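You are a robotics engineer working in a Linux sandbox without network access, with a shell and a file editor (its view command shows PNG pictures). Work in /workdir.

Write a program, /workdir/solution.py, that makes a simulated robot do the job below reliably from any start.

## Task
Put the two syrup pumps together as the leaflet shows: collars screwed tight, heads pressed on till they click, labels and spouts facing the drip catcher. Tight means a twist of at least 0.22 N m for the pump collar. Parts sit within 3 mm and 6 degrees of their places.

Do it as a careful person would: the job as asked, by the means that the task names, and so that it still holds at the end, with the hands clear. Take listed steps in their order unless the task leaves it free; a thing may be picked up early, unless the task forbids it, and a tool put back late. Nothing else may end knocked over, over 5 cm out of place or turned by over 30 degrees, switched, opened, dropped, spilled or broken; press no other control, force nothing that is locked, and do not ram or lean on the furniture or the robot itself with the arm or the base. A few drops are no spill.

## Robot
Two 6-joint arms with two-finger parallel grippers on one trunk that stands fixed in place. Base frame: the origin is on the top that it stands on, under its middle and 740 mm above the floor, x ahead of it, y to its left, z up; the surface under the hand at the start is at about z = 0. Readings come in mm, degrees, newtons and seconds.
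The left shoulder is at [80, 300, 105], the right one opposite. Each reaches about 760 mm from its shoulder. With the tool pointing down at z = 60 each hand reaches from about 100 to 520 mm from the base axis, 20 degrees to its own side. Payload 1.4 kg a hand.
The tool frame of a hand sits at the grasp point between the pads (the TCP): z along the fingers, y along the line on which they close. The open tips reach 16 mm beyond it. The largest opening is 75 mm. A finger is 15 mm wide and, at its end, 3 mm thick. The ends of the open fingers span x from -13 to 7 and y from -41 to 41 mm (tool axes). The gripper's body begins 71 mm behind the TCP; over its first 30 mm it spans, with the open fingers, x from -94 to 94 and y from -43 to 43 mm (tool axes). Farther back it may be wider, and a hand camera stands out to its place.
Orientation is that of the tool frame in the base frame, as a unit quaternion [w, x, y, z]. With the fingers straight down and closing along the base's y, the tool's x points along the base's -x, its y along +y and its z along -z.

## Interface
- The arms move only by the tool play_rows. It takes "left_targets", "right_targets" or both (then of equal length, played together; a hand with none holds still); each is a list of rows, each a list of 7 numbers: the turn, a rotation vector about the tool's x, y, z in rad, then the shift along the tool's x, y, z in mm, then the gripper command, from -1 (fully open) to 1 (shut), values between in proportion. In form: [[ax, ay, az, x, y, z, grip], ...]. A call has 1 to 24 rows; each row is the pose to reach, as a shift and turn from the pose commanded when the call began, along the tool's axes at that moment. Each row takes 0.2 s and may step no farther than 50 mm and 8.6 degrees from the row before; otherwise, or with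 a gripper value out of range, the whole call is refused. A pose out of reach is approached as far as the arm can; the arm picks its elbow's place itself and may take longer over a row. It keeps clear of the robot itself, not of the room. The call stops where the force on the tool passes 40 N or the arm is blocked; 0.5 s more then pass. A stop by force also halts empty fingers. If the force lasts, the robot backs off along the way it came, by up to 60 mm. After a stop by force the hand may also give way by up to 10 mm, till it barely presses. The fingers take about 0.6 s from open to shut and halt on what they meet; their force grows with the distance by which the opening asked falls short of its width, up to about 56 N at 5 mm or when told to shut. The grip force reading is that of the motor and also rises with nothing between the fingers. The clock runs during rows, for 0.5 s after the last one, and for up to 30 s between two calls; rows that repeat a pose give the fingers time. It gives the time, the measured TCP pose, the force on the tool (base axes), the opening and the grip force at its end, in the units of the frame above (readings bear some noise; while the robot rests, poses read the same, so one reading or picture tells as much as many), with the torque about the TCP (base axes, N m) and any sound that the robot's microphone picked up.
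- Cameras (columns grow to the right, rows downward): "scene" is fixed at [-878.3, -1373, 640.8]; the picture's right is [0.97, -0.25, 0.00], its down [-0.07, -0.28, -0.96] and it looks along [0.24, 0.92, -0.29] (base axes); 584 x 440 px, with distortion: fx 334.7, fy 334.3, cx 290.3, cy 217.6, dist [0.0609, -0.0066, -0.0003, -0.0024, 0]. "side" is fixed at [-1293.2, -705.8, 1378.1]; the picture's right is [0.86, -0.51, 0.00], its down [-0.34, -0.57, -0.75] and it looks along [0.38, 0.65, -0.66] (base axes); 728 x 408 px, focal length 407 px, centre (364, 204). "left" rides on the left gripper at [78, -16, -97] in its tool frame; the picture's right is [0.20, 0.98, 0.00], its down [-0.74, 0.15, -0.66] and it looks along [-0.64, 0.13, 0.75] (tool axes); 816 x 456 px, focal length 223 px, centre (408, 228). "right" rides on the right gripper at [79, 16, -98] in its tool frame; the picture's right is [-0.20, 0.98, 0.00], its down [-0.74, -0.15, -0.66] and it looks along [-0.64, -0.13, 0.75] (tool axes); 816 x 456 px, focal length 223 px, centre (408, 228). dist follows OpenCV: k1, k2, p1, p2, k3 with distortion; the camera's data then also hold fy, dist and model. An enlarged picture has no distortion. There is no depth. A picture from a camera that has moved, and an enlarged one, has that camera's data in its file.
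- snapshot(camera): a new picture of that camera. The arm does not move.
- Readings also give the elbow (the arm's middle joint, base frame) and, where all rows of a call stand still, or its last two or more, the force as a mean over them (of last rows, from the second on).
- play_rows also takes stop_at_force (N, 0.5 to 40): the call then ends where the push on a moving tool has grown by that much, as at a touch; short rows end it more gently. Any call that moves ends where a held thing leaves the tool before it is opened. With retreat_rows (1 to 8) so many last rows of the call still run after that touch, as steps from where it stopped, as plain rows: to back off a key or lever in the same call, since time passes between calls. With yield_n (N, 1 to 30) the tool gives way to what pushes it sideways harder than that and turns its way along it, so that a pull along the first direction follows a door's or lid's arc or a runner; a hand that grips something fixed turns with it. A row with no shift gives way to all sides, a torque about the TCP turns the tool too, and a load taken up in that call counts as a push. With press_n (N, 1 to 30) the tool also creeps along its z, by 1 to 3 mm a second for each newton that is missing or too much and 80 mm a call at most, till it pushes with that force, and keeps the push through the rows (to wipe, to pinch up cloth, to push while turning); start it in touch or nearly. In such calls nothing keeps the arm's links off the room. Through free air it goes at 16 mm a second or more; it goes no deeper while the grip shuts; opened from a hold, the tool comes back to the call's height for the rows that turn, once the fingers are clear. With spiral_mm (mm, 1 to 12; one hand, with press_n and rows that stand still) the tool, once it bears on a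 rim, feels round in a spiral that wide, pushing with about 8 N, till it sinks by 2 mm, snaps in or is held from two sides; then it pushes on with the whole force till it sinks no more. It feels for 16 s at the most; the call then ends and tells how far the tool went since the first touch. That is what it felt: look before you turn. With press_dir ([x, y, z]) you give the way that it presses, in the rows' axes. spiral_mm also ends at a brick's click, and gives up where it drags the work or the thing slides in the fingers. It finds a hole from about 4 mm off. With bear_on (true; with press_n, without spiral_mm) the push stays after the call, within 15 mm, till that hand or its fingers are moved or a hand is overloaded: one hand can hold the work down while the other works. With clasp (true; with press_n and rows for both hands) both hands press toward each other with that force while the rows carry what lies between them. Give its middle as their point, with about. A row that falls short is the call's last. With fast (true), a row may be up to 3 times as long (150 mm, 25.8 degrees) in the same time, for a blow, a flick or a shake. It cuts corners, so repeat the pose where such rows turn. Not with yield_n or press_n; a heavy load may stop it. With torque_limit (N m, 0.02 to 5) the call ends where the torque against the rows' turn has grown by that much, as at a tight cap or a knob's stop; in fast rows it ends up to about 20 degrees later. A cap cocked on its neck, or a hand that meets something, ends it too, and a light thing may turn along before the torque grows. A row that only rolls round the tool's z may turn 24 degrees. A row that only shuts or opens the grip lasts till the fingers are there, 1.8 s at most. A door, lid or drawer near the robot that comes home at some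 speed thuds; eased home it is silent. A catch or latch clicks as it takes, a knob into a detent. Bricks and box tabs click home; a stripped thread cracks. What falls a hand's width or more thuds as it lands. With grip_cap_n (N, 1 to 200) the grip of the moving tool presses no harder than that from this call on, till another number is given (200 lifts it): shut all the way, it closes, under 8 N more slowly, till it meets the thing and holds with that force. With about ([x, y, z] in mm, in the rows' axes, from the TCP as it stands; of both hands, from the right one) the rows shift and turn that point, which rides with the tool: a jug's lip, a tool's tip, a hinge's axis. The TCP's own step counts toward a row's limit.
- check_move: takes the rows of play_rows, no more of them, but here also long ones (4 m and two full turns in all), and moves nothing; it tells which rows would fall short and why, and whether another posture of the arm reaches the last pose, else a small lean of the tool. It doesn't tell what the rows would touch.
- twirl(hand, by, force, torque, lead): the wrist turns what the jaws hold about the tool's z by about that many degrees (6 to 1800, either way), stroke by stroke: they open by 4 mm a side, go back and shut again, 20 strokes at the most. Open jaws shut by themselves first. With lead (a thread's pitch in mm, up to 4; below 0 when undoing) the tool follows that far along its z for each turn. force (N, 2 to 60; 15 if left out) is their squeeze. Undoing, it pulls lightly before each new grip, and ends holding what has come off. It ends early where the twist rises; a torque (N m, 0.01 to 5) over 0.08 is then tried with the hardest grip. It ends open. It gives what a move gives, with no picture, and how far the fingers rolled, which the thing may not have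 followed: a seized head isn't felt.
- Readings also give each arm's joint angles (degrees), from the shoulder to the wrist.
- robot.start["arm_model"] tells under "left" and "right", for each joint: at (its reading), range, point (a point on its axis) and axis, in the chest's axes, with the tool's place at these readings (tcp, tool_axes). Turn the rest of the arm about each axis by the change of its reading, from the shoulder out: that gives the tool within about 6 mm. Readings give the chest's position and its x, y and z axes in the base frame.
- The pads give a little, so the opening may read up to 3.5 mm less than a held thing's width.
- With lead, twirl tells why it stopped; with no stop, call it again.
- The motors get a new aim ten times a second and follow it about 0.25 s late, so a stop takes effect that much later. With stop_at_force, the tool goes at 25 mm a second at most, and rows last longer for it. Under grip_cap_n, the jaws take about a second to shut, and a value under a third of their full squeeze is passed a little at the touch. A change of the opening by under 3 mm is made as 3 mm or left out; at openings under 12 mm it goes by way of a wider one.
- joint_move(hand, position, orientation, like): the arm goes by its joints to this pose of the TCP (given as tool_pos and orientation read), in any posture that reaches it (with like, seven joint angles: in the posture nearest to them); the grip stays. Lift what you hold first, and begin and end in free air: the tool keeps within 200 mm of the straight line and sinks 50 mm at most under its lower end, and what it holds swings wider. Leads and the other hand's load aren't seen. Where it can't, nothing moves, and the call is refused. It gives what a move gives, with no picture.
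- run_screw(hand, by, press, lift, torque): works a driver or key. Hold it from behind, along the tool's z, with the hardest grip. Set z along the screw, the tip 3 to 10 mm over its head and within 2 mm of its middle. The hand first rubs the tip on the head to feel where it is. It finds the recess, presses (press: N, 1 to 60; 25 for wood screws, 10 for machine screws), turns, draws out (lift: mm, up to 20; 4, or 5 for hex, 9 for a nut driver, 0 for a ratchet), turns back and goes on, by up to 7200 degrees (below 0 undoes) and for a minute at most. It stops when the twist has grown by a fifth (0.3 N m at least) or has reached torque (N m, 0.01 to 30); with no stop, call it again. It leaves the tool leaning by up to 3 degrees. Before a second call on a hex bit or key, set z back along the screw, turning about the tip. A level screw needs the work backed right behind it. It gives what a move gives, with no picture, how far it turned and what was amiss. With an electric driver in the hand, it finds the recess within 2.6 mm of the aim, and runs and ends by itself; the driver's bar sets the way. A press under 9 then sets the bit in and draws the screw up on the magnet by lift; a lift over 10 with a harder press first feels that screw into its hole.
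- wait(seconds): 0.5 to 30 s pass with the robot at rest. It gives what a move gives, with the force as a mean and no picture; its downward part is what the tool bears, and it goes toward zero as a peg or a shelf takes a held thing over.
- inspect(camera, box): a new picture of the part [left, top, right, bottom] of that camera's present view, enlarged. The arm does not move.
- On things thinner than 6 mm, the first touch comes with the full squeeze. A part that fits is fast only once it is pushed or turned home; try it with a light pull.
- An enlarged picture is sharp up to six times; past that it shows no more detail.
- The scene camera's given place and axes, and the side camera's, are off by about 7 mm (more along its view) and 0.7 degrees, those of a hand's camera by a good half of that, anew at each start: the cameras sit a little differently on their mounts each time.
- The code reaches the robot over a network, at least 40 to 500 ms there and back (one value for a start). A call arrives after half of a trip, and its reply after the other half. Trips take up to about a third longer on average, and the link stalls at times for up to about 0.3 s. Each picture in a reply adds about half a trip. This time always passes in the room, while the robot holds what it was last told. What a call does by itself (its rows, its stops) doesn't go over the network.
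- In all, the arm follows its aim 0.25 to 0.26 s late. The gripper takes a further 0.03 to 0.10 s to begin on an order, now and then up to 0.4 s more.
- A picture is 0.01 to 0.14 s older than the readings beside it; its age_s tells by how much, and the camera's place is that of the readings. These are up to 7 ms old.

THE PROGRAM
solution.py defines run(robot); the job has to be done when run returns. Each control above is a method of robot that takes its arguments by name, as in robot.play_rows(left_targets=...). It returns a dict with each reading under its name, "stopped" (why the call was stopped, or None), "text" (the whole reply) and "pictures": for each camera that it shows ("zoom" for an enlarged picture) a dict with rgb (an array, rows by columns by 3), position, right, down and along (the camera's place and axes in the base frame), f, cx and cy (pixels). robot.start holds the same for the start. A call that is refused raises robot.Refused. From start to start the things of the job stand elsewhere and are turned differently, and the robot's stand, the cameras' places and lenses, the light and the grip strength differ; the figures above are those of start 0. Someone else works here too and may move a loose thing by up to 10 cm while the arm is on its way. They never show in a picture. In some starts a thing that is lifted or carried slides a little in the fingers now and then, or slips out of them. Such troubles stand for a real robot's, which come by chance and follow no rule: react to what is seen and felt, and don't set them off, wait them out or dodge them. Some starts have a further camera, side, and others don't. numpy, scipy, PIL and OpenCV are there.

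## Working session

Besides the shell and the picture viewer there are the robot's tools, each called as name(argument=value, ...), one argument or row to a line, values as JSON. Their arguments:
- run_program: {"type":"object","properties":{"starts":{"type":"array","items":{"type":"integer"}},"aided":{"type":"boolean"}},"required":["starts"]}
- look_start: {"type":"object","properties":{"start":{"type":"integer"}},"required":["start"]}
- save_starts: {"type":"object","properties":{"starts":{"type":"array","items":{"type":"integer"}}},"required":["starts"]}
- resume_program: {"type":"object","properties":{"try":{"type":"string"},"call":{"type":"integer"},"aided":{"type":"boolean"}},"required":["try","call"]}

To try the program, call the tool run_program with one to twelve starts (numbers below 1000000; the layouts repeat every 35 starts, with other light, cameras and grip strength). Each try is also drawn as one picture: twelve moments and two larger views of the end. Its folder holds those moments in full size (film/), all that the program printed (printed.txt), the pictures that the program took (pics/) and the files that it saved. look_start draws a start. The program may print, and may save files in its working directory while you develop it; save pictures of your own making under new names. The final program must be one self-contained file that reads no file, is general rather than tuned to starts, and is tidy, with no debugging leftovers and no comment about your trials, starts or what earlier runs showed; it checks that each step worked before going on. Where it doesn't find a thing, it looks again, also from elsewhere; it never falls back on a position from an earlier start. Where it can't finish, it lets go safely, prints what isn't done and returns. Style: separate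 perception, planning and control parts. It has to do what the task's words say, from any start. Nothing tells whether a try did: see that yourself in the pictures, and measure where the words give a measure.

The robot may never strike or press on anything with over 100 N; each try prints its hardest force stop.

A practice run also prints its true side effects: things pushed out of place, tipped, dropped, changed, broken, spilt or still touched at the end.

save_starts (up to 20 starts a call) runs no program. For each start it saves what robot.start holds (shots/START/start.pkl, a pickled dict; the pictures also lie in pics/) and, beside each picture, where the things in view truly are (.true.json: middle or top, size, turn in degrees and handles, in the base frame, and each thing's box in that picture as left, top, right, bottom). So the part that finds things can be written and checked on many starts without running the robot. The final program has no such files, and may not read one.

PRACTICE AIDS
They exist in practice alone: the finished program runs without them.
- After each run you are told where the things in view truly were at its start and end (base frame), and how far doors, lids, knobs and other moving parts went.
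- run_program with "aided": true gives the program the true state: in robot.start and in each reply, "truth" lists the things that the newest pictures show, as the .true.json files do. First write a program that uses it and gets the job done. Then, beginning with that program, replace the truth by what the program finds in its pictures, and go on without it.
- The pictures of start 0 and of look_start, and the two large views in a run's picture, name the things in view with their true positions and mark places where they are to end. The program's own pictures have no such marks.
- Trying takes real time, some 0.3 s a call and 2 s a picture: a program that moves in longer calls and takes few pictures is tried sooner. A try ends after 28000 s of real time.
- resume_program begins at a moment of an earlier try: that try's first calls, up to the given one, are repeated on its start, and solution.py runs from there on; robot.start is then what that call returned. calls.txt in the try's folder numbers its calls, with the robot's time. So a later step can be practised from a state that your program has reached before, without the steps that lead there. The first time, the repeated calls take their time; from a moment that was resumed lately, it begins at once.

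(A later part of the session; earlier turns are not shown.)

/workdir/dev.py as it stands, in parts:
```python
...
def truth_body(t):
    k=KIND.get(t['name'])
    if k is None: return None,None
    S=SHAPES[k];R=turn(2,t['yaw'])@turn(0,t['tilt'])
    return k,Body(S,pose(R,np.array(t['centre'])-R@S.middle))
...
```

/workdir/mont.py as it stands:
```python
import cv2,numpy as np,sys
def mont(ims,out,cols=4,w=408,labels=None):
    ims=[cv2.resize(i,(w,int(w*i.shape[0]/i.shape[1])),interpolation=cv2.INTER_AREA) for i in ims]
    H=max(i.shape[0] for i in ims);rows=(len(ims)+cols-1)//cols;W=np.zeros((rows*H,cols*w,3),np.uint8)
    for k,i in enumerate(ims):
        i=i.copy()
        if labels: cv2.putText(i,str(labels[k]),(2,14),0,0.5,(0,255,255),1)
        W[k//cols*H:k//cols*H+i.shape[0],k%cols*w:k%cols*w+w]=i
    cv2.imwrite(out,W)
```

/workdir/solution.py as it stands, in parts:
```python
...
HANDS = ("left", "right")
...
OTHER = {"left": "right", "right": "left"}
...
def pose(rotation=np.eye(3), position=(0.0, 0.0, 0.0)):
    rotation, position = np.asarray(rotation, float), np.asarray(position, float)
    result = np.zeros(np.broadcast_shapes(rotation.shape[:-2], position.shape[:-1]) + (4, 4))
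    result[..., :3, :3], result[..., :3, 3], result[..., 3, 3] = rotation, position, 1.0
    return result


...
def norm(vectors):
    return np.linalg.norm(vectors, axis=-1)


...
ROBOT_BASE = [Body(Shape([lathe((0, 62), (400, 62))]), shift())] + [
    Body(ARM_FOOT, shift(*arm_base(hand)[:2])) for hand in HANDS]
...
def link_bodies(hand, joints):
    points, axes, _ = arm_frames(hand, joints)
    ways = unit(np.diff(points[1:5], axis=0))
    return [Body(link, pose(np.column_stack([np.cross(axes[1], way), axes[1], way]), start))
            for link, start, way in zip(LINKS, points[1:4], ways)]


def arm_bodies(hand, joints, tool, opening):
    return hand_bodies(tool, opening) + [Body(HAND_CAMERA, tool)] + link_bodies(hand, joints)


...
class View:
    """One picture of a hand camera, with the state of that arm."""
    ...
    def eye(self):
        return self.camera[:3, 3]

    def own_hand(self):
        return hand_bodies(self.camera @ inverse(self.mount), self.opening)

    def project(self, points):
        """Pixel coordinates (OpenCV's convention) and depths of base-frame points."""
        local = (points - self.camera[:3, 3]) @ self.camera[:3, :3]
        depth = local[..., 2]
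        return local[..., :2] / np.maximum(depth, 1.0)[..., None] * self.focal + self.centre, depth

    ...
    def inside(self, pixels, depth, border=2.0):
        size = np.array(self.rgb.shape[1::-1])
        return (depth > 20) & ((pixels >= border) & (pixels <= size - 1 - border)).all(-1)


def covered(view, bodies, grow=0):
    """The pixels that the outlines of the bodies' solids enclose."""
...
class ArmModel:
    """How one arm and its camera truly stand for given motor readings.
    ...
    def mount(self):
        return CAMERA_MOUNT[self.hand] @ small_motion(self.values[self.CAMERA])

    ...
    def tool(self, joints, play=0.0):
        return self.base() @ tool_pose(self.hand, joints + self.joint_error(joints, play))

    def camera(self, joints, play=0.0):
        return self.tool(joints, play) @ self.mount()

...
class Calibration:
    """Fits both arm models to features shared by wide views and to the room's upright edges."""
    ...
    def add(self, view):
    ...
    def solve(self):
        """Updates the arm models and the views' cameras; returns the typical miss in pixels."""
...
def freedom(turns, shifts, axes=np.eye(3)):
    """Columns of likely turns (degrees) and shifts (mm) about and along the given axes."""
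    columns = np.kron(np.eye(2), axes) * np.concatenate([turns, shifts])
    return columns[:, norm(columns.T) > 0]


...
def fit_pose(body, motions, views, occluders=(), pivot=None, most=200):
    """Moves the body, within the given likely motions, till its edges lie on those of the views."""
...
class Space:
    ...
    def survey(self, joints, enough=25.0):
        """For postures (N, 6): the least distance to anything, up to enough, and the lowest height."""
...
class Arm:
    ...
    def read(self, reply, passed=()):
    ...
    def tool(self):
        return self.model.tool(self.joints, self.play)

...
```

run_program(
  starts=[0,1,4,5,8,13,17,9],
  aided=true,
)

```text
start 0: the program ran to its end; ended at 73 s after 40 calls; force stops 0; side effects: none; picture: runs/008_start0/film.png
truly, at the start (base frame, mm): syrup stand middle [319.0, 16.0, 24.0], turned -95.0 degrees; drip catcher middle [195.0, 30.0, 9.0], turned -90.0 degrees; brown sugar jar middle [358.0, 180.0, 67.0], turned 85.0 degrees; pump barrel middle [145.0, 167.0, 11.0], turned -90.0 degrees; pump spring middle [339.0, 267.0, 15.0], turned 7.0 degrees; honey jar middle [545.0, -31.0, 67.0], turned -38.0 degrees; pump barrel middle [187.0, -313.0, 11.0], turned 109.0 degrees; pump plunger middle [290.0, -187.0, 46.0], turned -83.0 degrees; pump collar middle [30.0, 138.0, 16.0], turned 128.0 degrees; pump head middle [270.0, 194.0, 14.0], turned -111.0 degrees; pump collar middle [127.0, 34.0, 16.0], turned -169.0 degrees; pump head middle [404.0, -179.0, 14.0], turned 84.0 degrees; leaflet middle [532.0, 250.0, 133.0], turned -89.0 degrees; parts drainer middle [294.0, -215.0, 24.0], turned -83.0 degrees; parts drainer middle [235.0, 313.0, 24.0], turned -84.0 degrees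; rice box cover middle [363.0, -500.0, 18.0], turned -90.0 degrees
truly, at the end (base frame, mm): syrup stand middle [319.0, 16.0, 24.0], turned -95.0 degrees; drip catcher middle [195.0, 30.0, 9.0], turned -90.0 degrees; brown sugar jar middle [358.0, 180.0, 67.0], turned 85.0 degrees; pump barrel middle [145.0, 167.0, 11.0], turned -90.0 degrees; pump spring middle [339.0, 267.0, 15.0], turned 7.0 degrees; pump plunger middle [238.0, 285.0, 46.0], turned -84.0 degrees; honey jar middle [545.0, -31.0, 67.0], turned -38.0 degrees; pump barrel middle [187.0, -313.0, 11.0], turned 109.0 degrees; pump plunger middle [290.0, -187.0, 46.0], turned -83.0 degrees; pump collar middle [30.0, 138.0, 16.0], turned 128.0 degrees; pump head middle [270.0, 194.0, 14.0], turned -111.0 degrees; pump collar middle [127.0, 34.0, 16.0], turned -169.0 degrees; pump head middle [404.0, -179.0, 14.0], turned 84.0 degrees; short divider middle [195.0, -500.0, 24.0], turned -90.0 degrees; short divider middle [159.0, -500.0, 24.0], turned -90.0 degrees; long divider middle [231.0, -500.0, 24.0], turned -90.0 degrees
left 0 20 4.6s None [-0.1 -0.  -0.8  1.3  0.4 -0.6]
left 1 9 3.3s None [ 0.5 -0.4  0.7 -0.8 -0.3  0. ]
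left 2 47 7.0s None [ 0.5  0.5 -1.3  0.8  0.3  0.2]
left 3 37 4.9s None [-0.3 -0.3 -0.5 -0.1  0.9  0.8]
left 4 40 11.3s None [ 0.5 -0.1  0.  -0.   0.4  0.5]
left 5 27 3.0s None [ 0.3 -0.4 -0.1  0.2  0.  -0.2]
left 6 26 3.6s None [ 0.  -0.2  1.2  0.1  0.1  0.4]
left 7 19 2.7s None [ 0.4 -0.1 -0.3 -0.2  0.3  0.7]
left 8 33 10.2s None [-1.9 -0.   0.3  0.3 -2.9  0. ]
right 0 20 3.7s None [-0.4 -0.  -0.4  1.   0.6 -1. ]
right 1 9 3.6s None [ 0.2 -0.3  0.5 -0.4 -0.7 -0.4]
right 2 50 4.3s None [ 0.3 -0.7  0.9 -0.3  0.5  0.3]
right 3 36 4.2s None [-0.   0.6 -1.3  1.1  0.8 -0.3]
right 4 40 9.8s None [ 0.5 -0.4  0.4 -0.1  0.4 -0. ]
right 5 27 2.6s None [-0.2 -0.6 -0.7  0.9  0.1  0.2]
right 6 26 3.1s None [ 0.  -0.6  1.6 -0.3 -0.7 -0.4]
right 7 18 2.0s None [ 0.8 -0.  -1.1  0.4 -0.1  0.6]
right 8 33 8.3s None [-1.8 -0.5  0.1 -0.1 -1.5 -0.2]

start 1: the program ran to its end; ended at 77 s after 40 calls; force stops 0; side effects: none; picture: runs/008_start1/film.png
truly, at the start (base frame, mm): syrup stand middle [500.0, -159.0, 24.0], turned 9.0 degrees; drip catcher middle [287.0, -76.0, 9.0], turned 170.0 degrees; brown sugar jar middle [173.0, 96.0, 67.0], turned -126.0 degrees; pump barrel middle [347.0, 237.0, 14.0], turned 91.0 degrees; pump spring middle [364.0, 24.0, 15.0], turned 170.0 degrees; pump plunger middle [307.0, 218.0, 46.0], turned -85.0 degrees; honey jar middle [483.0, -324.0, 67.0], turned 110.0 degrees; pump barrel middle [188.0, -190.0, 11.0], turned -50.0 degrees; pump spring middle [370.0, -222.0, 15.0], turned -3.0 degrees; pump collar middle [402.0, 312.0, 16.0], turned 72.0 degrees; pump head middle [205.0, 360.0, 14.0], turned 173.0 degrees; pump collar middle [366.0, -309.0, 16.0], turned -176.0 degrees; pump head middle [399.0, 115.0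, 14.0], turned 40.0 degrees; parts drainer middle [295.0, -270.0, 24.0], turned -90.0 degrees; parts drainer middle [305.0, 246.0, 24.0], turned -85.0 degrees; leaflet middle [561.0, 181.0, 133.0], turned -86.0 degrees
truly, at the end (base frame, mm): syrup stand middle [500.0, -159.0, 24.0], turned 9.0 degrees; drip catcher middle [287.0, -76.0, 9.0], turned 170.0 degrees; brown sugar jar middle [173.0, 96.0, 67.0], turned -126.0 degrees; pump barrel middle [347.0, 237.0, 14.0], turned 91.0 degrees; pump spring middle [364.0, 24.0, 15.0], turned 170.0 degrees; pump plunger middle [307.0, 218.0, 46.0], turned -85.0 degrees; honey jar middle [483.0, -324.0, 67.0], turned 110.0 degrees; pump barrel middle [188.0, -190.0, 11.0], turned -50.0 degrees; pump collar middle [402.0, 312.0, 16.0], turned 72.0 degrees; pump head middle [205.0, 360.0, 14.0], turned 173.0 degrees; pump collar middle [366.0, -309.0, 16.0], turned -176.0 degrees; pump head middle [399.0, 115.0, 14.0], turned 40.0 degrees
left 0 20 6.2s None [-0.1  0.3 -0.9  1.2  0.5 -0.7]
left 1 9 2.8s None [ 0.3 -1.1  1.9 -1.7 -0.9  0. ]
left 2 48 5.3s None [ 0.4  4.3 -8.9  4.5  0.3 -0.1]
left 3 38 4.3s None [-0.1 -0.5 -0.4  0.3  1.   0.4]
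left 4 40 12.7s None [ 0.8  0.4 -0.3  0.1  0.9  0.7]
left 5 27 4.3s None [ 0.3 -0.9  0.2 -0.1  0.2  0. ]
left 6 26 3.7s None [-0.1  0.1  0.9  0.2 -0.4  0.1]
left 7 19 2.9s None [ 0.5 -0.  -0.6 -0.  -0.1  0.3]
left 8 33 10.6s None [-1.4  0.   0.3 -0.2 -1.5 -0. ]
right 0 20 4.1s None [-0.3  0.2 -0.2  0.2  0.1 -0.3]
right 1 9 3.0s None [ 0.3 -0.9  1.  -0.9 -0.5  0.2]
right 2 50 5.1s None [ 0.4  2.8 -5.6  2.7  0.5 -0. ]
right 3 36 4.2s None [-0.2  0.1 -0.7  0.6  0.7  0. ]
right 4 40 10.0s None [0.4 0.1 0.  0.1 0.2 0.5]
right 5 27 2.9s None [ 0.2 -0.7 -0.1  0.1  0.2 -0. ]
right 6 26 2.7s None [ 0.1 -0.   0.7  0.4 -0.3  0.1]
right 7 18 2.2s None [ 0.7  0.1 -0.7  0.6 -0.1  1.1]
right 8 33 8.0s None [ 0.5  0.1 -0.4  0.2  0.6 -0.1]

start 4: the program ran to its end; ended at 76 s after 40 calls; force stops 0; side effects: none; picture: runs/008_start4/film.png
truly, at the start (base frame, mm): syrup stand middle [395.0, 391.0, 24.0], turned -102.0 degrees; drip catcher middle [262.0, 420.0, 9.0], turned -88.0 degrees; brown sugar jar middle [448.0, 537.0, 67.0], turned 93.0 degrees; pump barrel middle [144.0, 504.0, 11.0], turned 30.0 degrees; pump spring middle [437.0, 649.0, 15.0], turned -42.0 degrees; pump plunger middle [363.0, 590.0, 46.0], turned -90.0 degrees; honey jar middle [570.0, 303.0, 67.0], turned 114.0 degrees; pump barrel middle [113.0, 2.0, 11.0], turned -38.0 degrees; pump plunger middle [306.0, 162.0, 46.0], turned -91.0 degrees; pump collar middle [225.0, 691.0, 16.0], turned -104.0 degrees; pump head middle [292.0, 733.0, 14.0], turned -12.0 degrees; pump collar middle [485.0, 69.0, 16.0], turned 72.0 degrees; pump head middle [181.0, 207.0, 14.0], turned -9.0 degrees; lacquer rice box middle [375.0, -435.0, 25.0], turned -90.0 degrees; rice box cover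 middle [413.0, -150.0, 18.0], turned -90.0 degrees; long divider middle [281.0, -150.0, 24.0], turned -90.0 degrees
truly, at the end (base frame, mm): syrup stand middle [395.0, 391.0, 24.0], turned -102.0 degrees; drip catcher middle [262.0, 420.0, 9.0], turned -88.0 degrees; brown sugar jar middle [448.0, 537.0, 67.0], turned 93.0 degrees; pump barrel middle [144.0, 504.0, 11.0], turned 30.0 degrees; pump spring middle [437.0, 649.0, 15.0], turned -42.0 degrees; pump plunger middle [363.0, 590.0, 46.0], turned -90.0 degrees; honey jar middle [570.0, 303.0, 67.0], turned 114.0 degrees; pump barrel middle [113.0, 2.0, 11.0], turned -38.0 degrees; pump plunger middle [306.0, 162.0, 46.0], turned -91.0 degrees; pump collar middle [225.0, 691.0, 16.0], turned -104.0 degrees; pump head middle [292.0, 733.0, 14.0], turned -12.0 degrees; pump collar middle [485.0, 69.0, 16.0], turned 72.0 degrees; pump head middle [181.0, 207.0, 14.0], turned -9.0 degrees
left 0 20 5.8s None [-0.2  0.6 -1.3  1.1  0.4 -0.5]
left 1 9 3.6s None [-0.2 -0.2  1.1 -1.2 -0.9 -0.6]
left 2 47 5.4s None [-0.1  2.3 -4.4  2.2  0.  -0.1]
left 3 37 3.9s None [-0.5 -0.6 -0.5  0.6  0.5 -0.3]
left 4 40 9.5s None [ 0.3  0.   0.3 -0.3  0.4  0.1]
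left 5 27 3.0s None [-0.7 -0.8  0.2 -1.  -0.2 -1.1]
left 6 26 3.2s None [ 0.4  0.5  0.4  1.2 -0.3  0.8]
left 7 19 2.8s None [ 0.6 -0.2 -0.9  0.4  0.1  0.2]
left 8 33 9.7s None [-5.  -0.1 -0.1  0.3 -5.3  0.2]
right 0 21 4.8s None [-0.1 -1.   0.   0.9  0.5 -0.2]
right 1 9 3.2s None [ 1.3 -0.5  0.8 -1.3 -0.1  0.7]
right 2 50 5.8s None [-0.3  0.  -0.7  0.9 -0.3 -0.2]
right 3 36 3.0s None [ 1.2 -0.6 -0.5 -1.1  1.   1.8]
right 4 40 10.9s None [ 0.1 -0.2  0.2  0.1 -0.3  0.3]
right 5 27 3.1s None [-0.3 -0.7  0.5 -0.1  0.4 -1. ]
right 6 26 2.7s None [ 0.4  0.5 -0.   0.6  0.1  0.8]
right 7 18 2.3s None [ 0.7 -0.3 -0.1 -0.1  0.3  0.3]
right 8 33 7.4s None [ 1.8 -0.   0.5 -0.2  2.   0.1]

start 5: the program ran to its end; ended at 95 s after 40 calls; force stops 0; side effects: none; picture: runs/008_start5/film.png
truly, at the start (base frame, mm): syrup stand middle [371.0, 226.0, 24.0], turned 3.0 degrees; drip catcher middle [140.0, 137.0, 9.0], turned -159.0 degrees; brown sugar jar middle [152.0, 406.0, 67.0], turned -76.0 degrees; pump barrel middle [233.0, 306.0, 11.0], turned -7.0 degrees; pump plunger middle [295.0, 402.0, 46.0], turned -90.0 degrees; honey jar middle [431.0, -92.0, 67.0], turned -11.0 degrees; pump barrel middle [514.0, 30.0, 11.0], turned 88.0 degrees; pump spring middle [355.0, -31.0, 15.0], turned -150.0 degrees; pump plunger middle [295.0, -42.0, 46.0], turned -90.0 degrees; pump collar middle [452.0, 468.0, 16.0], turned 87.0 degrees; pump head middle [162.0, 256.0, 14.0], turned -1.0 degrees; pump collar middle [638.0, 10.0, 16.0], turned 83.0 degrees; pump head middle [144.0, -72.0, 14.0], turned 41.0 degrees; rice box cover middle [413.0, -350.0, 18.0], turned -90.0 degrees; long divider middle [281.0, -350.0, 24.0], turned -90.0 degrees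; short divider middle [245.0, -350.0, 24.0], turned -90.0 degrees
truly, at the end (base frame, mm): syrup stand middle [371.0, 226.0, 24.0], turned 3.0 degrees; drip catcher middle [140.0, 137.0, 9.0], turned -159.0 degrees; brown sugar jar middle [152.0, 406.0, 67.0], turned -76.0 degrees; pump barrel middle [233.0, 306.0, 11.0], turned -7.0 degrees; pump spring middle [185.0, 595.0, 15.0], turned 162.0 degrees; pump plunger middle [295.0, 402.0, 46.0], turned -90.0 degrees; honey jar middle [431.0, -92.0, 67.0], turned -11.0 degrees; pump barrel middle [514.0, 30.0, 11.0], turned 88.0 degrees; pump plunger middle [295.0, -42.0, 46.0], turned -90.0 degrees; pump collar middle [452.0, 468.0, 16.0], turned 87.0 degrees; pump head middle [162.0, 256.0, 14.0], turned -1.0 degrees; pump collar middle [638.0, 10.0, 16.0], turned 83.0 degrees; pump head middle [144.0, -72.0, 14.0], turned 41.0 degrees
left 0 20 6.7s None [-0.4  0.4 -0.9  1.2  0.6 -0.9]
left 1 9 4.6s None [ 0.3 -0.7  1.3 -0.7 -1.1 -0.1]
left 2 47 7.4s None [ 0.3  1.7 -3.4  1.4  0.5  0.1]
left 3 37 5.5s None [-0.3 -0.2 -0.8  0.9  0.9 -0.5]
left 4 40 12.3s None [ 0.4  0.2 -0.2  0.1  0.1  0.2]
left 5 27 4.2s None [ 0.4 -0.4  0.4  0.2  0.6  0.2]
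left 6 26 4.9s None [-0.3 -0.3  0.9 -0.  -0.6 -0.1]
left 7 19 3.3s None [ 0.7 -0.4 -0.4 -0.1 -0.1  0.4]
left 8 33 10.0s None [ 0.1  0.2 -0.4  0.1  0.3 -0.2]
right 0 20 3.7s None [-0.4  0.1 -0.6  0.6  0.5 -0.7]
right 1 9 3.1s None [ 0.3 -0.5  1.  -0.7 -0.9 -0.2]
right 2 50 5.6s None [ 0.1  0.8 -1.8  0.9  0.3 -0.1]
right 3 36 4.6s None [-0.  -0.2 -0.4  0.5  0.8  0.1]
right 4 40 9.5s None [ 0.1 -0.1 -0.2 -0.1 -0.  -0. ]
right 5 27 3.9s None [ 0.3 -0.4  0.2  0.4 -0.1  0.5]
right 6 26 3.1s None [-0.2 -0.1  0.5  0.  -0.3 -0.3]
right 7 18 2.9s None [ 0.4 -0.   0.2 -0.3 -0.2  0.1]
right 8 33 8.4s None [-2.5 -0.3  0.3 -0.4 -2.4  0.2]

start 8: the program ran to its end; ended at 82 s after 40 calls; force stops 0; side effects: none; picture: runs/008_start8/film.png
truly, at the start (base frame, mm): syrup stand middle [391.0, 204.0, 24.0], turned -96.0 degrees; drip catcher middle [234.0, 172.0, 9.0], turned 70.0 degrees; brown sugar jar middle [389.0, 465.0, 67.0], turned -141.0 degrees; pump barrel middle [175.0, 494.0, 19.0], turned 118.0 degrees; pump spring middle [378.0, 379.0, 15.0], turned 140.0 degrees; pump plunger middle [225.0, 411.0, 46.0], turned -75.0 degrees; honey jar middle [492.0, 2.0, 67.0], turned 104.0 degrees; pump barrel middle [341.0, -139.0, 15.0], turned -45.0 degrees; pump spring middle [410.0, 45.0, 15.0], turned -160.0 degrees; pump collar middle [394.0, 563.0, 16.0], turned -20.0 degrees; pump head middle [472.0, 501.0, 14.0], turned -11.0 degrees; pump collar middle [545.0, -148.0, 16.0], turned 92.0 degrees; pump head middle [116.0, 33.0, 14.0], turned 116.0 degrees; rice box cover middle [413.0, -350.0, 18.0], turned -90.0 degrees; parts drainer middle [218.0, 438.0, 24.0], turned -75.0 degrees; long divider middle [281.0, -350.0, 24.0], turned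 -90.0 degrees
truly, at the end (base frame, mm): syrup stand middle [391.0, 204.0, 24.0], turned -96.0 degrees; drip catcher middle [234.0, 172.0, 9.0], turned 70.0 degrees; brown sugar jar middle [389.0, 465.0, 67.0], turned -141.0 degrees; pump barrel middle [175.0, 494.0, 19.0], turned 118.0 degrees; pump spring middle [378.0, 379.0, 15.0], turned 140.0 degrees; pump plunger middle [225.0, 411.0, 46.0], turned -75.0 degrees; honey jar middle [492.0, 2.0, 67.0], turned 104.0 degrees; pump barrel middle [341.0, -139.0, 15.0], turned -45.0 degrees; pump spring middle [410.0, 45.0, 15.0], turned -160.0 degrees; pump collar middle [394.0, 563.0, 16.0], turned -20.0 degrees; pump head middle [472.0, 501.0, 14.0], turned -11.0 degrees; pump collar middle [545.0, -148.0, 16.0], turned 92.0 degrees; pump head middle [116.0, 33.0, 14.0], turned 116.0 degrees
left 0 21 3.6s None [ 0.1  0.5 -0.1 -0.3  0.9  0. ]
left 1 9 3.4s None [ 0.3 -0.5  0.7 -0.8 -0.8 -0.3]
left 2 47 5.0s None [ 0.2 -0.7  0.3  0.6  0.6  0.3]
left 3 37 3.9s None [ 0.4 -0.2 -0.9  0.1  0.8  0.7]
left 4 40 14.1s None [ 0.  -0.7  1.3 -0.6  0.1  0.3]
left 5 27 3.9s None [ 0.4 -0.4 -0.4  0.7  0.4  0.3]
left 6 26 3.0s None [-1.   0.2  0.2 -0.6 -0.7 -1.2]
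left 7 19 3.4s None [ 0.9 -0.6  0.1  0.3  0.   0.8]
left 8 33 10.4s None [-1.6 -0.2 -0.5  0.2 -1.4  0. ]
right 0 21 3.9s None [-0.3  0.5 -0.3  0.5  0.4 -1.2]
right 1 9 3.0s None [ 0.  -0.5  1.3 -1.  -1.  -0. ]
right 2 50 5.3s None [ 0.6  4.8 -9.1  4.3  0.8  0.2]
right 3 38 4.9s None [-1.3  0.6 -2.   2.7  0.5 -1.6]
right 4 39 11.4s None [ 0.4 -0.2  0.2 -0.   0.2  0.4]
right 5 27 3.5s None [ 0.5 -0.5  0.6  0.2  0.1  1.2]
right 6 26 3.7s None [ 0.1 -0.4 -0.4  1.4 -0.7 -0.2]
right 7 18 3.2s None [ 0.4  0.2  0.3 -1.5 -0.1 -0.4]
right 8 33 9.5s None [-1.5 -0.8  1.4 -0.8 -1.6 -0.2]

start 13: the program ran to its end; ended at 81 s after 40 calls; force stops 0; side effects: none; picture: runs/008_start13/film.png
truly, at the start (base frame, mm): syrup stand middle [416.0, 0.0, 24.0], turned -90.0 degrees; drip catcher middle [250.0, 5.0, 9.0], turned -105.0 degrees; brown sugar jar middle [417.0, 343.0, 67.0], turned -171.0 degrees; pump barrel middle [350.0, 195.0, 15.0], turned -133.0 degrees; pump spring middle [351.0, 116.0, 15.0], turned 133.0 degrees; pump plunger middle [295.0, 202.0, 46.0], turned -90.0 degrees; honey jar middle [468.0, -199.0, 67.0], turned -9.0 degrees; pump barrel middle [517.0, -339.0, 17.0], turned 22.0 degrees; pump spring middle [374.0, -159.0, 15.0], turned 102.0 degrees; pump plunger middle [258.0, -247.0, 46.0], turned -79.0 degrees; pump collar middle [73.0, 139.0, 16.0], turned 172.0 degrees; pump head middle [190.0, 163.0, 14.0], turned -104.0 degrees; pump collar middle [387.0, -300.0, 16.0], turned 109.0 degrees; pump head middle [267.0, -385.0, 22.0], turned 61.0 degrees; parts drainer middle [295.0, 230.0, 24.0], turned -90.0 degrees; parts drainer middle [263.0, -275.0, 24.0], turned -79.0 degrees
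truly, at the end (base frame, mm): syrup stand middle [416.0, 0.0, 24.0], turned -90.0 degrees; drip catcher middle [250.0, 5.0, 9.0], turned -105.0 degrees; brown sugar jar middle [417.0, 343.0, 67.0], turned -171.0 degrees; pump barrel middle [350.0, 195.0, 15.0], turned -133.0 degrees; pump plunger middle [295.0, 202.0, 46.0], turned -90.0 degrees; honey jar middle [468.0, -199.0, 67.0], turned -9.0 degrees; pump barrel middle [517.0, -339.0, 17.0], turned 22.0 degrees; pump spring middle [374.0, -159.0, 15.0], turned 102.0 degrees; pump plunger middle [258.0, -247.0, 46.0], turned -79.0 degrees; pump collar middle [73.0, 139.0, 16.0], turned 172.0 degrees; pump head middle [190.0, 163.0, 14.0], turned -104.0 degrees; pump collar middle [387.0, -300.0, 16.0], turned 109.0 degrees; pump head middle [267.0, -385.0, 22.0], turned 61.0 degrees
left 0 20 3.4s None [-0.7  0.4 -0.8  0.8 -0.3 -1. ]
left 1 9 2.8s None [ 0.4 -0.2  0.5 -0.3 -0.4  0.1]
left 2 47 7.4s None [ 0.3 -1.3  2.  -0.9  0.2  0.1]
left 3 37 4.9s None [ 0.5 -0.1 -0.9 -0.3  0.7  1. ]
left 4 40 12.9s None [ 0.2  0.2  0.2 -0.3  0.1 -0.3]
left 5 27 3.3s None [-0.3 -0.6 -0.5 -0.2 -0.  -0.5]
left 6 26 4.1s None [-0.5  0.   1.3 -0.5 -0.7 -0.4]
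left 7 19 3.4s None [ 1.1 -0.2 -0.6  1.1  0.3  1.1]
left 8 33 10.0s None [0.4 0.1 0.  0.  0.9 0.4]
right 0 20 4.3s None [-1.1 -0.4 -0.4  2.1 -0.1 -1.9]
right 1 9 2.9s None [ 0.4 -0.5  1.3 -1.3 -0.6  0.4]
right 2 50 5.5s None [  0.    4.7 -10.9   5.5   0.1  -0.1]
right 3 39 5.1s None [ 0.4 -0.7 -0.1 -0.1  1.   0.9]
right 4 40 14.2s None [ 0.5  0.5 -0.4 -0.   0.5  0.5]
right 5 27 4.2s None [ 0.2 -0.4 -0.5  0.6  0.3  0.2]
right 6 26 3.9s None [ 0.1 -0.4  1.5 -0.4 -0.   0.1]
right 7 18 2.9s None [ 0.3  0.3 -0.5  0.  -0.2  0.3]
right 8 33 8.6s None [ 0.1 -0.4  0.9 -0.8 -0.1  0.2]

start 17: the program ran to its end; ended at 80 s after 40 calls; force stops 0; side effects: none; picture: runs/008_start17/film.png
truly, at the start (base frame, mm): syrup stand middle [400.0, 190.0, 24.0], turned 90.0 degrees; drip catcher middle [198.0, 171.0, 9.0], turned 15.0 degrees; brown sugar jar middle [419.0, 338.0, 67.0], turned -117.0 degrees; pump barrel middle [372.0, 427.0, 11.0], turned -98.0 degrees; pump spring middle [463.0, 486.0, 15.0], turned -22.0 degrees; pump plunger middle [207.0, 347.0, 46.0], turned -65.0 degrees; honey jar middle [151.0, -116.0, 67.0], turned -22.0 degrees; pump barrel middle [148.0, -6.0, 11.0], turned -134.0 degrees; pump spring middle [443.0, -150.0, 15.0], turned -23.0 degrees; pump plunger middle [277.0, -40.0, 46.0], turned -89.0 degrees; pump collar middle [316.0, 352.0, 16.0], turned -53.0 degrees; pump head middle [320.0, 517.0, 14.0], turned 88.0 degrees; pump collar middle [603.0, 28.0, 16.0], turned 110.0 degrees; pump head middle [520.0, -66.0, 14.0], turned 175.0 degrees; rice box cover middle [413.0, -350.0, 18.0], turned -90.0 degrees; long divider middle [281.0, -350.0, 24.0], turned -90.0 degrees
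truly, at the end (base frame, mm): syrup stand middle [400.0, 190.0, 24.0], turned 90.0 degrees; drip catcher middle [198.0, 171.0, 9.0], turned 15.0 degrees; brown sugar jar middle [419.0, 338.0, 67.0], turned -117.0 degrees; pump barrel middle [372.0, 427.0, 11.0], turned -98.0 degrees; pump spring middle [463.0, 486.0, 15.0], turned -22.0 degrees; honey jar middle [151.0, -116.0, 67.0], turned -22.0 degrees; pump barrel middle [148.0, -6.0, 11.0], turned -134.0 degrees; pump plunger middle [277.0, -40.0, 46.0], turned -89.0 degrees; pump collar middle [316.0, 352.0, 16.0], turned -53.0 degrees; pump head middle [320.0, 517.0, 14.0], turned 88.0 degrees; pump collar middle [603.0, 28.0, 16.0], turned 110.0 degrees; pump head middle [520.0, -66.0, 14.0], turned 175.0 degrees
left 0 20 4.4s None [ 0.1  1.  -1.   0.2  0.9 -0.4]
left 1 9 3.4s None [-0.1 -0.7  1.2 -0.4 -1.2 -0.6]
left 2 47 5.5s None [ 0.4  1.8 -4.5  2.7  0.9  0.1]
left 3 37 5.3s None [ 0.1 -0.3  0.3 -0.8  0.7  0.4]
left 4 40 14.9s None [-0.  -0.3  0.2  0.  -0.1 -0.2]
left 5 27 4.9s None [-0.2 -0.4 -0.5 -0.2  0.1 -0.7]
left 6 26 4.3s None [-0.3  0.2  0.7 -0.1 -0.5  0. ]
left 7 19 3.3s None [ 0.5 -0.2 -0.4  0.6 -0.   0.5]
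left 8 33 9.9s None [-3.1 -0.1  0.1 -0.2 -3.7 -0.1]
right 0 21 4.1s None [-0.1 -0.2  0.   0.2  0.6 -0.1]
right 1 9 3.4s None [ 0.6 -0.1  0.5 -0.4 -0.7 -0.4]
right 2 50 6.1s None [ 0.   1.8 -2.9  2.6  0.3  0.3]
right 3 36 3.7s None [-0.1  0.3  0.3 -0.8 -0.6 -0. ]
right 4 40 12.2s None [ 0.4 -0.1 -0.1  0.   0.3  0.4]
right 5 27 3.8s None [ 0.  -0.4  0.1  0.2 -0.  -0. ]
right 6 26 3.9s None [ 0.3  0.   0.4  0.  -0.4  0.1]
right 7 18 3.1s None [-0.2 -0.5 -0.3 -0.2 -0.2 -0.4]
right 8 33 8.2s None [-2.6 -0.2  0.1 -0.1 -2.8 -0. ]

start 9: the program ran to its end; ended at 75 s after 40 calls; force stops 0; side effects: none; picture: runs/008_start9/film.png
truly, at the start (base frame, mm): syrup stand middle [408.0, 6.0, 24.0], turned -90.0 degrees; drip catcher middle [202.0, -86.0, 9.0], turned -1.0 degrees; brown sugar jar middle [374.0, 172.0, 67.0], turned 90.0 degrees; pump barrel middle [217.0, 44.0, 11.0], turned 82.0 degrees; pump spring middle [94.0, 170.0, 15.0], turned 150.0 degrees; honey jar middle [562.0, -174.0, 67.0], turned 170.0 degrees; pump barrel middle [192.0, -258.0, 11.0], turned -77.0 degrees; pump spring middle [508.0, -398.0, 15.0], turned -87.0 degrees; pump plunger middle [332.0, -250.0, 46.0], turned -103.0 degrees; pump collar middle [238.0, 402.0, 16.0], turned 123.0 degrees; pump head middle [387.0, 316.0, 14.0], turned 109.0 degrees; pump collar middle [472.0, -225.0, 16.0], turned -137.0 degrees; pump head middle [199.0, -169.0, 14.0], turned -123.0 degrees; parts drainer middle [326.0, -278.0, 24.0], turned -103.0 degrees; parts drainer middle [285.0, 240.0, 24.0], turned -88.0 degrees; leaflet middle [608.0, 176.0, 133.0], turned -90.0 degrees
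truly, at the end (base frame, mm): syrup stand middle [408.0, 6.0, 24.0], turned -90.0 degrees; drip catcher middle [202.0, -86.0, 9.0], turned -1.0 degrees; brown sugar jar middle [374.0, 172.0, 67.0], turned 90.0 degrees; pump barrel middle [217.0, 44.0, 11.0], turned 82.0 degrees; pump spring middle [94.0, 170.0, 15.0], turned 150.0 degrees; pump plunger middle [286.0, 212.0, 46.0], turned -88.0 degrees; honey jar middle [562.0, -174.0, 67.0], turned 170.0 degrees; pump barrel middle [192.0, -258.0, 11.0], turned -77.0 degrees; pump spring middle [508.0, -398.0, 15.0], turned -87.0 degrees; pump plunger middle [332.0, -250.0, 46.0], turned -103.0 degrees; pump collar middle [238.0, 402.0, 16.0], turned 123.0 degrees; pump head middle [387.0, 316.0, 14.0], turned 109.0 degrees; pump collar middle [472.0, -225.0, 16.0], turned -137.0 degrees; pump head middle [199.0, -169.0, 14.0], turned -123.0 degrees
left 0 21 3.3s None [ 0.4  0.3 -0.3 -0.2  0.9  0.1]
left 1 9 3.1s None [ 0.2 -0.8  1.  -0.7 -0.6 -0.2]
left 2 47 4.0s None [-0.2  0.5 -1.1  1.4 -0.1 -0.1]
left 3 37 3.9s None [ 0.5 -0.6  0.9 -1.  -0.2  0.5]
left 4 40 12.6s None [ 0.3 -0.1  0.6 -0.4 -0.1  0.4]
left 5 27 3.3s None [ 0.1 -0.4 -0.3  0.6  0.3  0.3]
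left 6 26 3.5s None [ 0.3 -0.   0.7  0.5 -0.4  0.4]
left 7 19 3.0s None [-0.1 -0.5  0.  -0.9 -0.5 -0.7]
left 8 33 11.9s None [ 1.9  0.3 -0.7 -0.4  2.7  0.1]
right 0 20 4.1s None [-0.5 -0.4 -0.2  1.1  0.4 -0.8]
right 1 9 2.9s None [ 0.6 -0.4  0.6 -0.5 -0.7  0.2]
right 2 50 6.0s None [ 0.   0.1  1.4 -1.   0.1 -0.1]
right 3 36 4.0s None [-0.4 -1.2  0.1  0.4  0.  -0.3]
right 4 40 10.2s None [ 0.4  0.1  0.2 -0.1  0.3  0.3]
right 5 27 4.0s None [ 0.2 -0.2 -0.4  0.5  0.2  0.7]
right 6 25 2.6s None [-0.2 -0.2  1.1 -0.4 -0.6 -0.4]
right 7 19 3.1s None [ 1.  -0.4  0.6 -0.3 -0.3  0.6]
right 8 33 9.6s None [ 1.4  0.2  0.3 -0.3  1.4  0.3]
```

```bash
cd /workdir && ls -l --time-style=full-iso runs/008*/log.pkl solution.py | awk '{print $7,$9}' && cat >> dev.py <<'E'
def survey_views(run):
    V=[]
    for n,h,f,c,q,play,qo in pickle.load(open(f'runs/{run}/survey.pkl','rb')):
        m=ArmModel(h);v=View(h,cv2.imread(f'runs/{run}/im{n:04d}{h}.png')[...,::-1].copy(),f,c,q,play,75.,m.camera(q,play),m.mount());v.qo=qo;V.append(v)
    return V
def calibrated(run,redo=False):
    V=survey_views(run);p=f'pics/cal_{run}.pkl'
    if redo or not os.path.exists(p):
        c=Calibration();t=time.time()
        for v in V: c.add(v)
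        r=c.solve();print(run,'miss %.2f'%r,len(c.pairs),sum(len(x[2]) for x in c.pairs),'%.1fs'%(time.time()-t));pickle.dump(([v.camera for v in V],{h:c.models[h].values for h in HANDS}),open(p,'wb'))
    C,M=pickle.load(open(p,'rb'));M={h:ArmModel(h,M[h]) for h in HANDS}
    for v,c in zip(V,C):
        v.camera=c;v.mount=M[v.hand].mount();o=OTHER[v.hand]
        v.robot=ROBOT_BASE+link_bodies(v.hand,v.joints)+arm_bodies(o,v.qo,M[o].tool(v.qo),75)
    return V,M
def truths(run):
    out=[]
    for _,_,_,r in pickle.load(open(f'runs/{run}/log.pkl','rb')):
        for t in r.get('truth',[]):
            if not any(t['name']==o['name'] and norm(np.subtract(t['centre'],o['centre']))<5 for o in out): out.append(t)
    return out
RUNS=[f'008_start{s}' for s in (0,1,4,5,8,9,13,17)]
E
cat > t.py <<'E'
exec(open('dev.py').read())
for run in RUNS:
    V,M=calibrated(run,True);D=[]
    B=[truth_body(t) for t in truths(run)];B=[(k,b) for k,b in B if k]
    for k,b in B:
        if k in('collar','head','catcher','stand'):
            f=fit_pose(b,freedom([.3,.3,2],[6,6,2]),V,[o for _,o in B if o is not b]);D.append([*(f.pose[:3,3]-b.pose[:3,3]),f.support])
    D=np.array(D);print('  ',np.round(D.T,1).tolist(),M['left'].values[24:26],M['right'].values[24:26])
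E
python3 t.py; cat > t2.py <<'E'
exec(open('dev.py').read())
ims=[]
for run in ('008_start4','008_start13'):
    V,M=calibrated(run)
    X,Y=np.meshgrid(np.arange(800,-100,-2.),np.arange(900,-900,-2.),indexing='ij');P=np.stack([X,Y,0*X+5],-1);S=[]
    for v in V:
        uv,d=v.project(P);m=covered(v,v.own_hand()+v.robot,3);uv=uv.astype('f4')
        c=cv2.remap(v.rgb,uv,None,cv2.INTER_LINEAR).astype('f4');ok=v.inside(uv,d)&(cv2.remap(m.astype('u1'),uv,None,cv2.INTER_NEAREST)==0)&(norm(P-v.eye)<2.2*v.eye[2])
        c[~ok]=np.nan;S.append(c)
    ims.append(cv2.convertScaleAbs(np.nan_to_num(np.nanmedian(S,0))[...,::-1],alpha=1.3))
mont(ims,'pics/a.png',cols=2,w=900)
E
python3 t2.py 2>/dev/null
```

```text
10:53:22.754075821 runs/008_start0/log.pkl
10:53:38.410881870 runs/008_start1/log.pkl
10:53:05.680667970 runs/008_start13/log.pkl
10:53:07.284407527 runs/008_start17/log.pkl
10:53:32.876906752 runs/008_start4/log.pkl
10:53:55.547699177 runs/008_start5/log.pkl
10:53:02.954951125 runs/008_start8/log.pkl
10:52:48.843214636 runs/008_start9/log.pkl
10:49:06.856700589 solution.py
008_start0 miss 0.06 56 5008 7.5s
   [[-5.0, -3.9, 0.1, 1.8, -3.2, -9.9], [-5.5, -1.4, 3.4, -5.0, 0.1, -7.9], [2.1, 2.3, 3.7, 2.7, 3.5, 1.8], [0.5, 0.7, 0.6, 0.6, 0.6, 0.6]] [-0.28 -0.47] [-0.19 -1.  ]
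008_start1 miss 0.05 54 5587 7.3s
   [[-0.6, -0.8, -1.6, -2.0, -0.4, -0.8], [-1.5, -2.1, -1.3, -2.2, -1.5, -2.0], [1.5, 1.1, 1.0, 0.5, 1.6, 0.7], [0.6, 0.8, 0.7, 0.7, 0.7, 0.7]] [ 0.04 -0.93] [ 0.05 -1.02]
008_start4 miss 0.13 52 2097 8.1s
   [[10.0, 10.2, 10.7, 10.0, 9.4, 8.8], [2.9, 3.1, 3.9, 3.5, 0.3, 2.0], [-2.4, -2.0, -1.6, -1.3, -2.9, -2.6], [0.6, 0.7, 0.8, 0.7, 0.7, 0.6]] [-0.22 -0.8 ] [ 0.37 -0.75]
008_start5 miss 0.06 58 3884 7.7s
   [[-9.9, -2.2, -7.4, -9.8, -10.2, -12.3], [-2.3, 2.3, -1.9, -0.2, -5.2, -1.6], [1.8, 1.9, 1.8, 1.7, 1.4, 1.1], [0.5, 0.7, 0.7, 0.7, 0.6, 0.7]] [-0.11 -1.26] [ 0.08 -1.3 ]
008_start8 miss 0.07 63 3552 7.7s
   [[-6.9, -7.5, -3.9, -3.7, -10.0, -9.6], [-3.1, -1.0, -2.8, -3.3, -4.6, 0.1], [2.0, 2.8, 1.3, 1.2, 1.9, 1.9], [0.6, 0.7, 0.7, 0.7, 0.7, 0.7]] [-0.08 -0.79] [ 0.03 -0.75]
008_start9 miss 0.05 59 5836 7.1s
   [[-16.7, -8.5, -15.9, -14.9, -17.3, -18.2], [-1.9, -2.0, 0.6, 0.5, -3.0, -1.8], [3.1, 3.5, 3.1, 2.6, 3.4, 3.8], [0.6, 0.8, 0.7, 0.7, 0.7, 0.7]] [-0.09 -0.65] [ 0.47 -0.48]
008_start13 miss 0.05 58 6395 7.5s
   [[2.8, 3.0, -0.7, 0.7, 6.8, 7.5], [7.7, 5.2, 4.4, 6.1, 6.3, 4.3], [-1.9, -1.4, -2.0, -1.9, -2.3, -2.4], [0.5, 0.8, 0.8, 0.7, 0.8, 0.7]] [-0.05 -1.03] [-0.14 -0.61]
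008_start17 miss 0.07 58 3572 7.7s
   [[-0.2, -1.6, 1.8, 4.4, -3.0, -4.8], [-2.4, 1.6, -0.7, 0.6, -5.6, -4.9], [1.0, 1.4, 1.8, 0.9, 0.9, 1.1], [0.6, 0.8, 0.7, 0.7, 0.7, 0.7]] [-0.31 -0.58] [ 0.02 -1.02]
```

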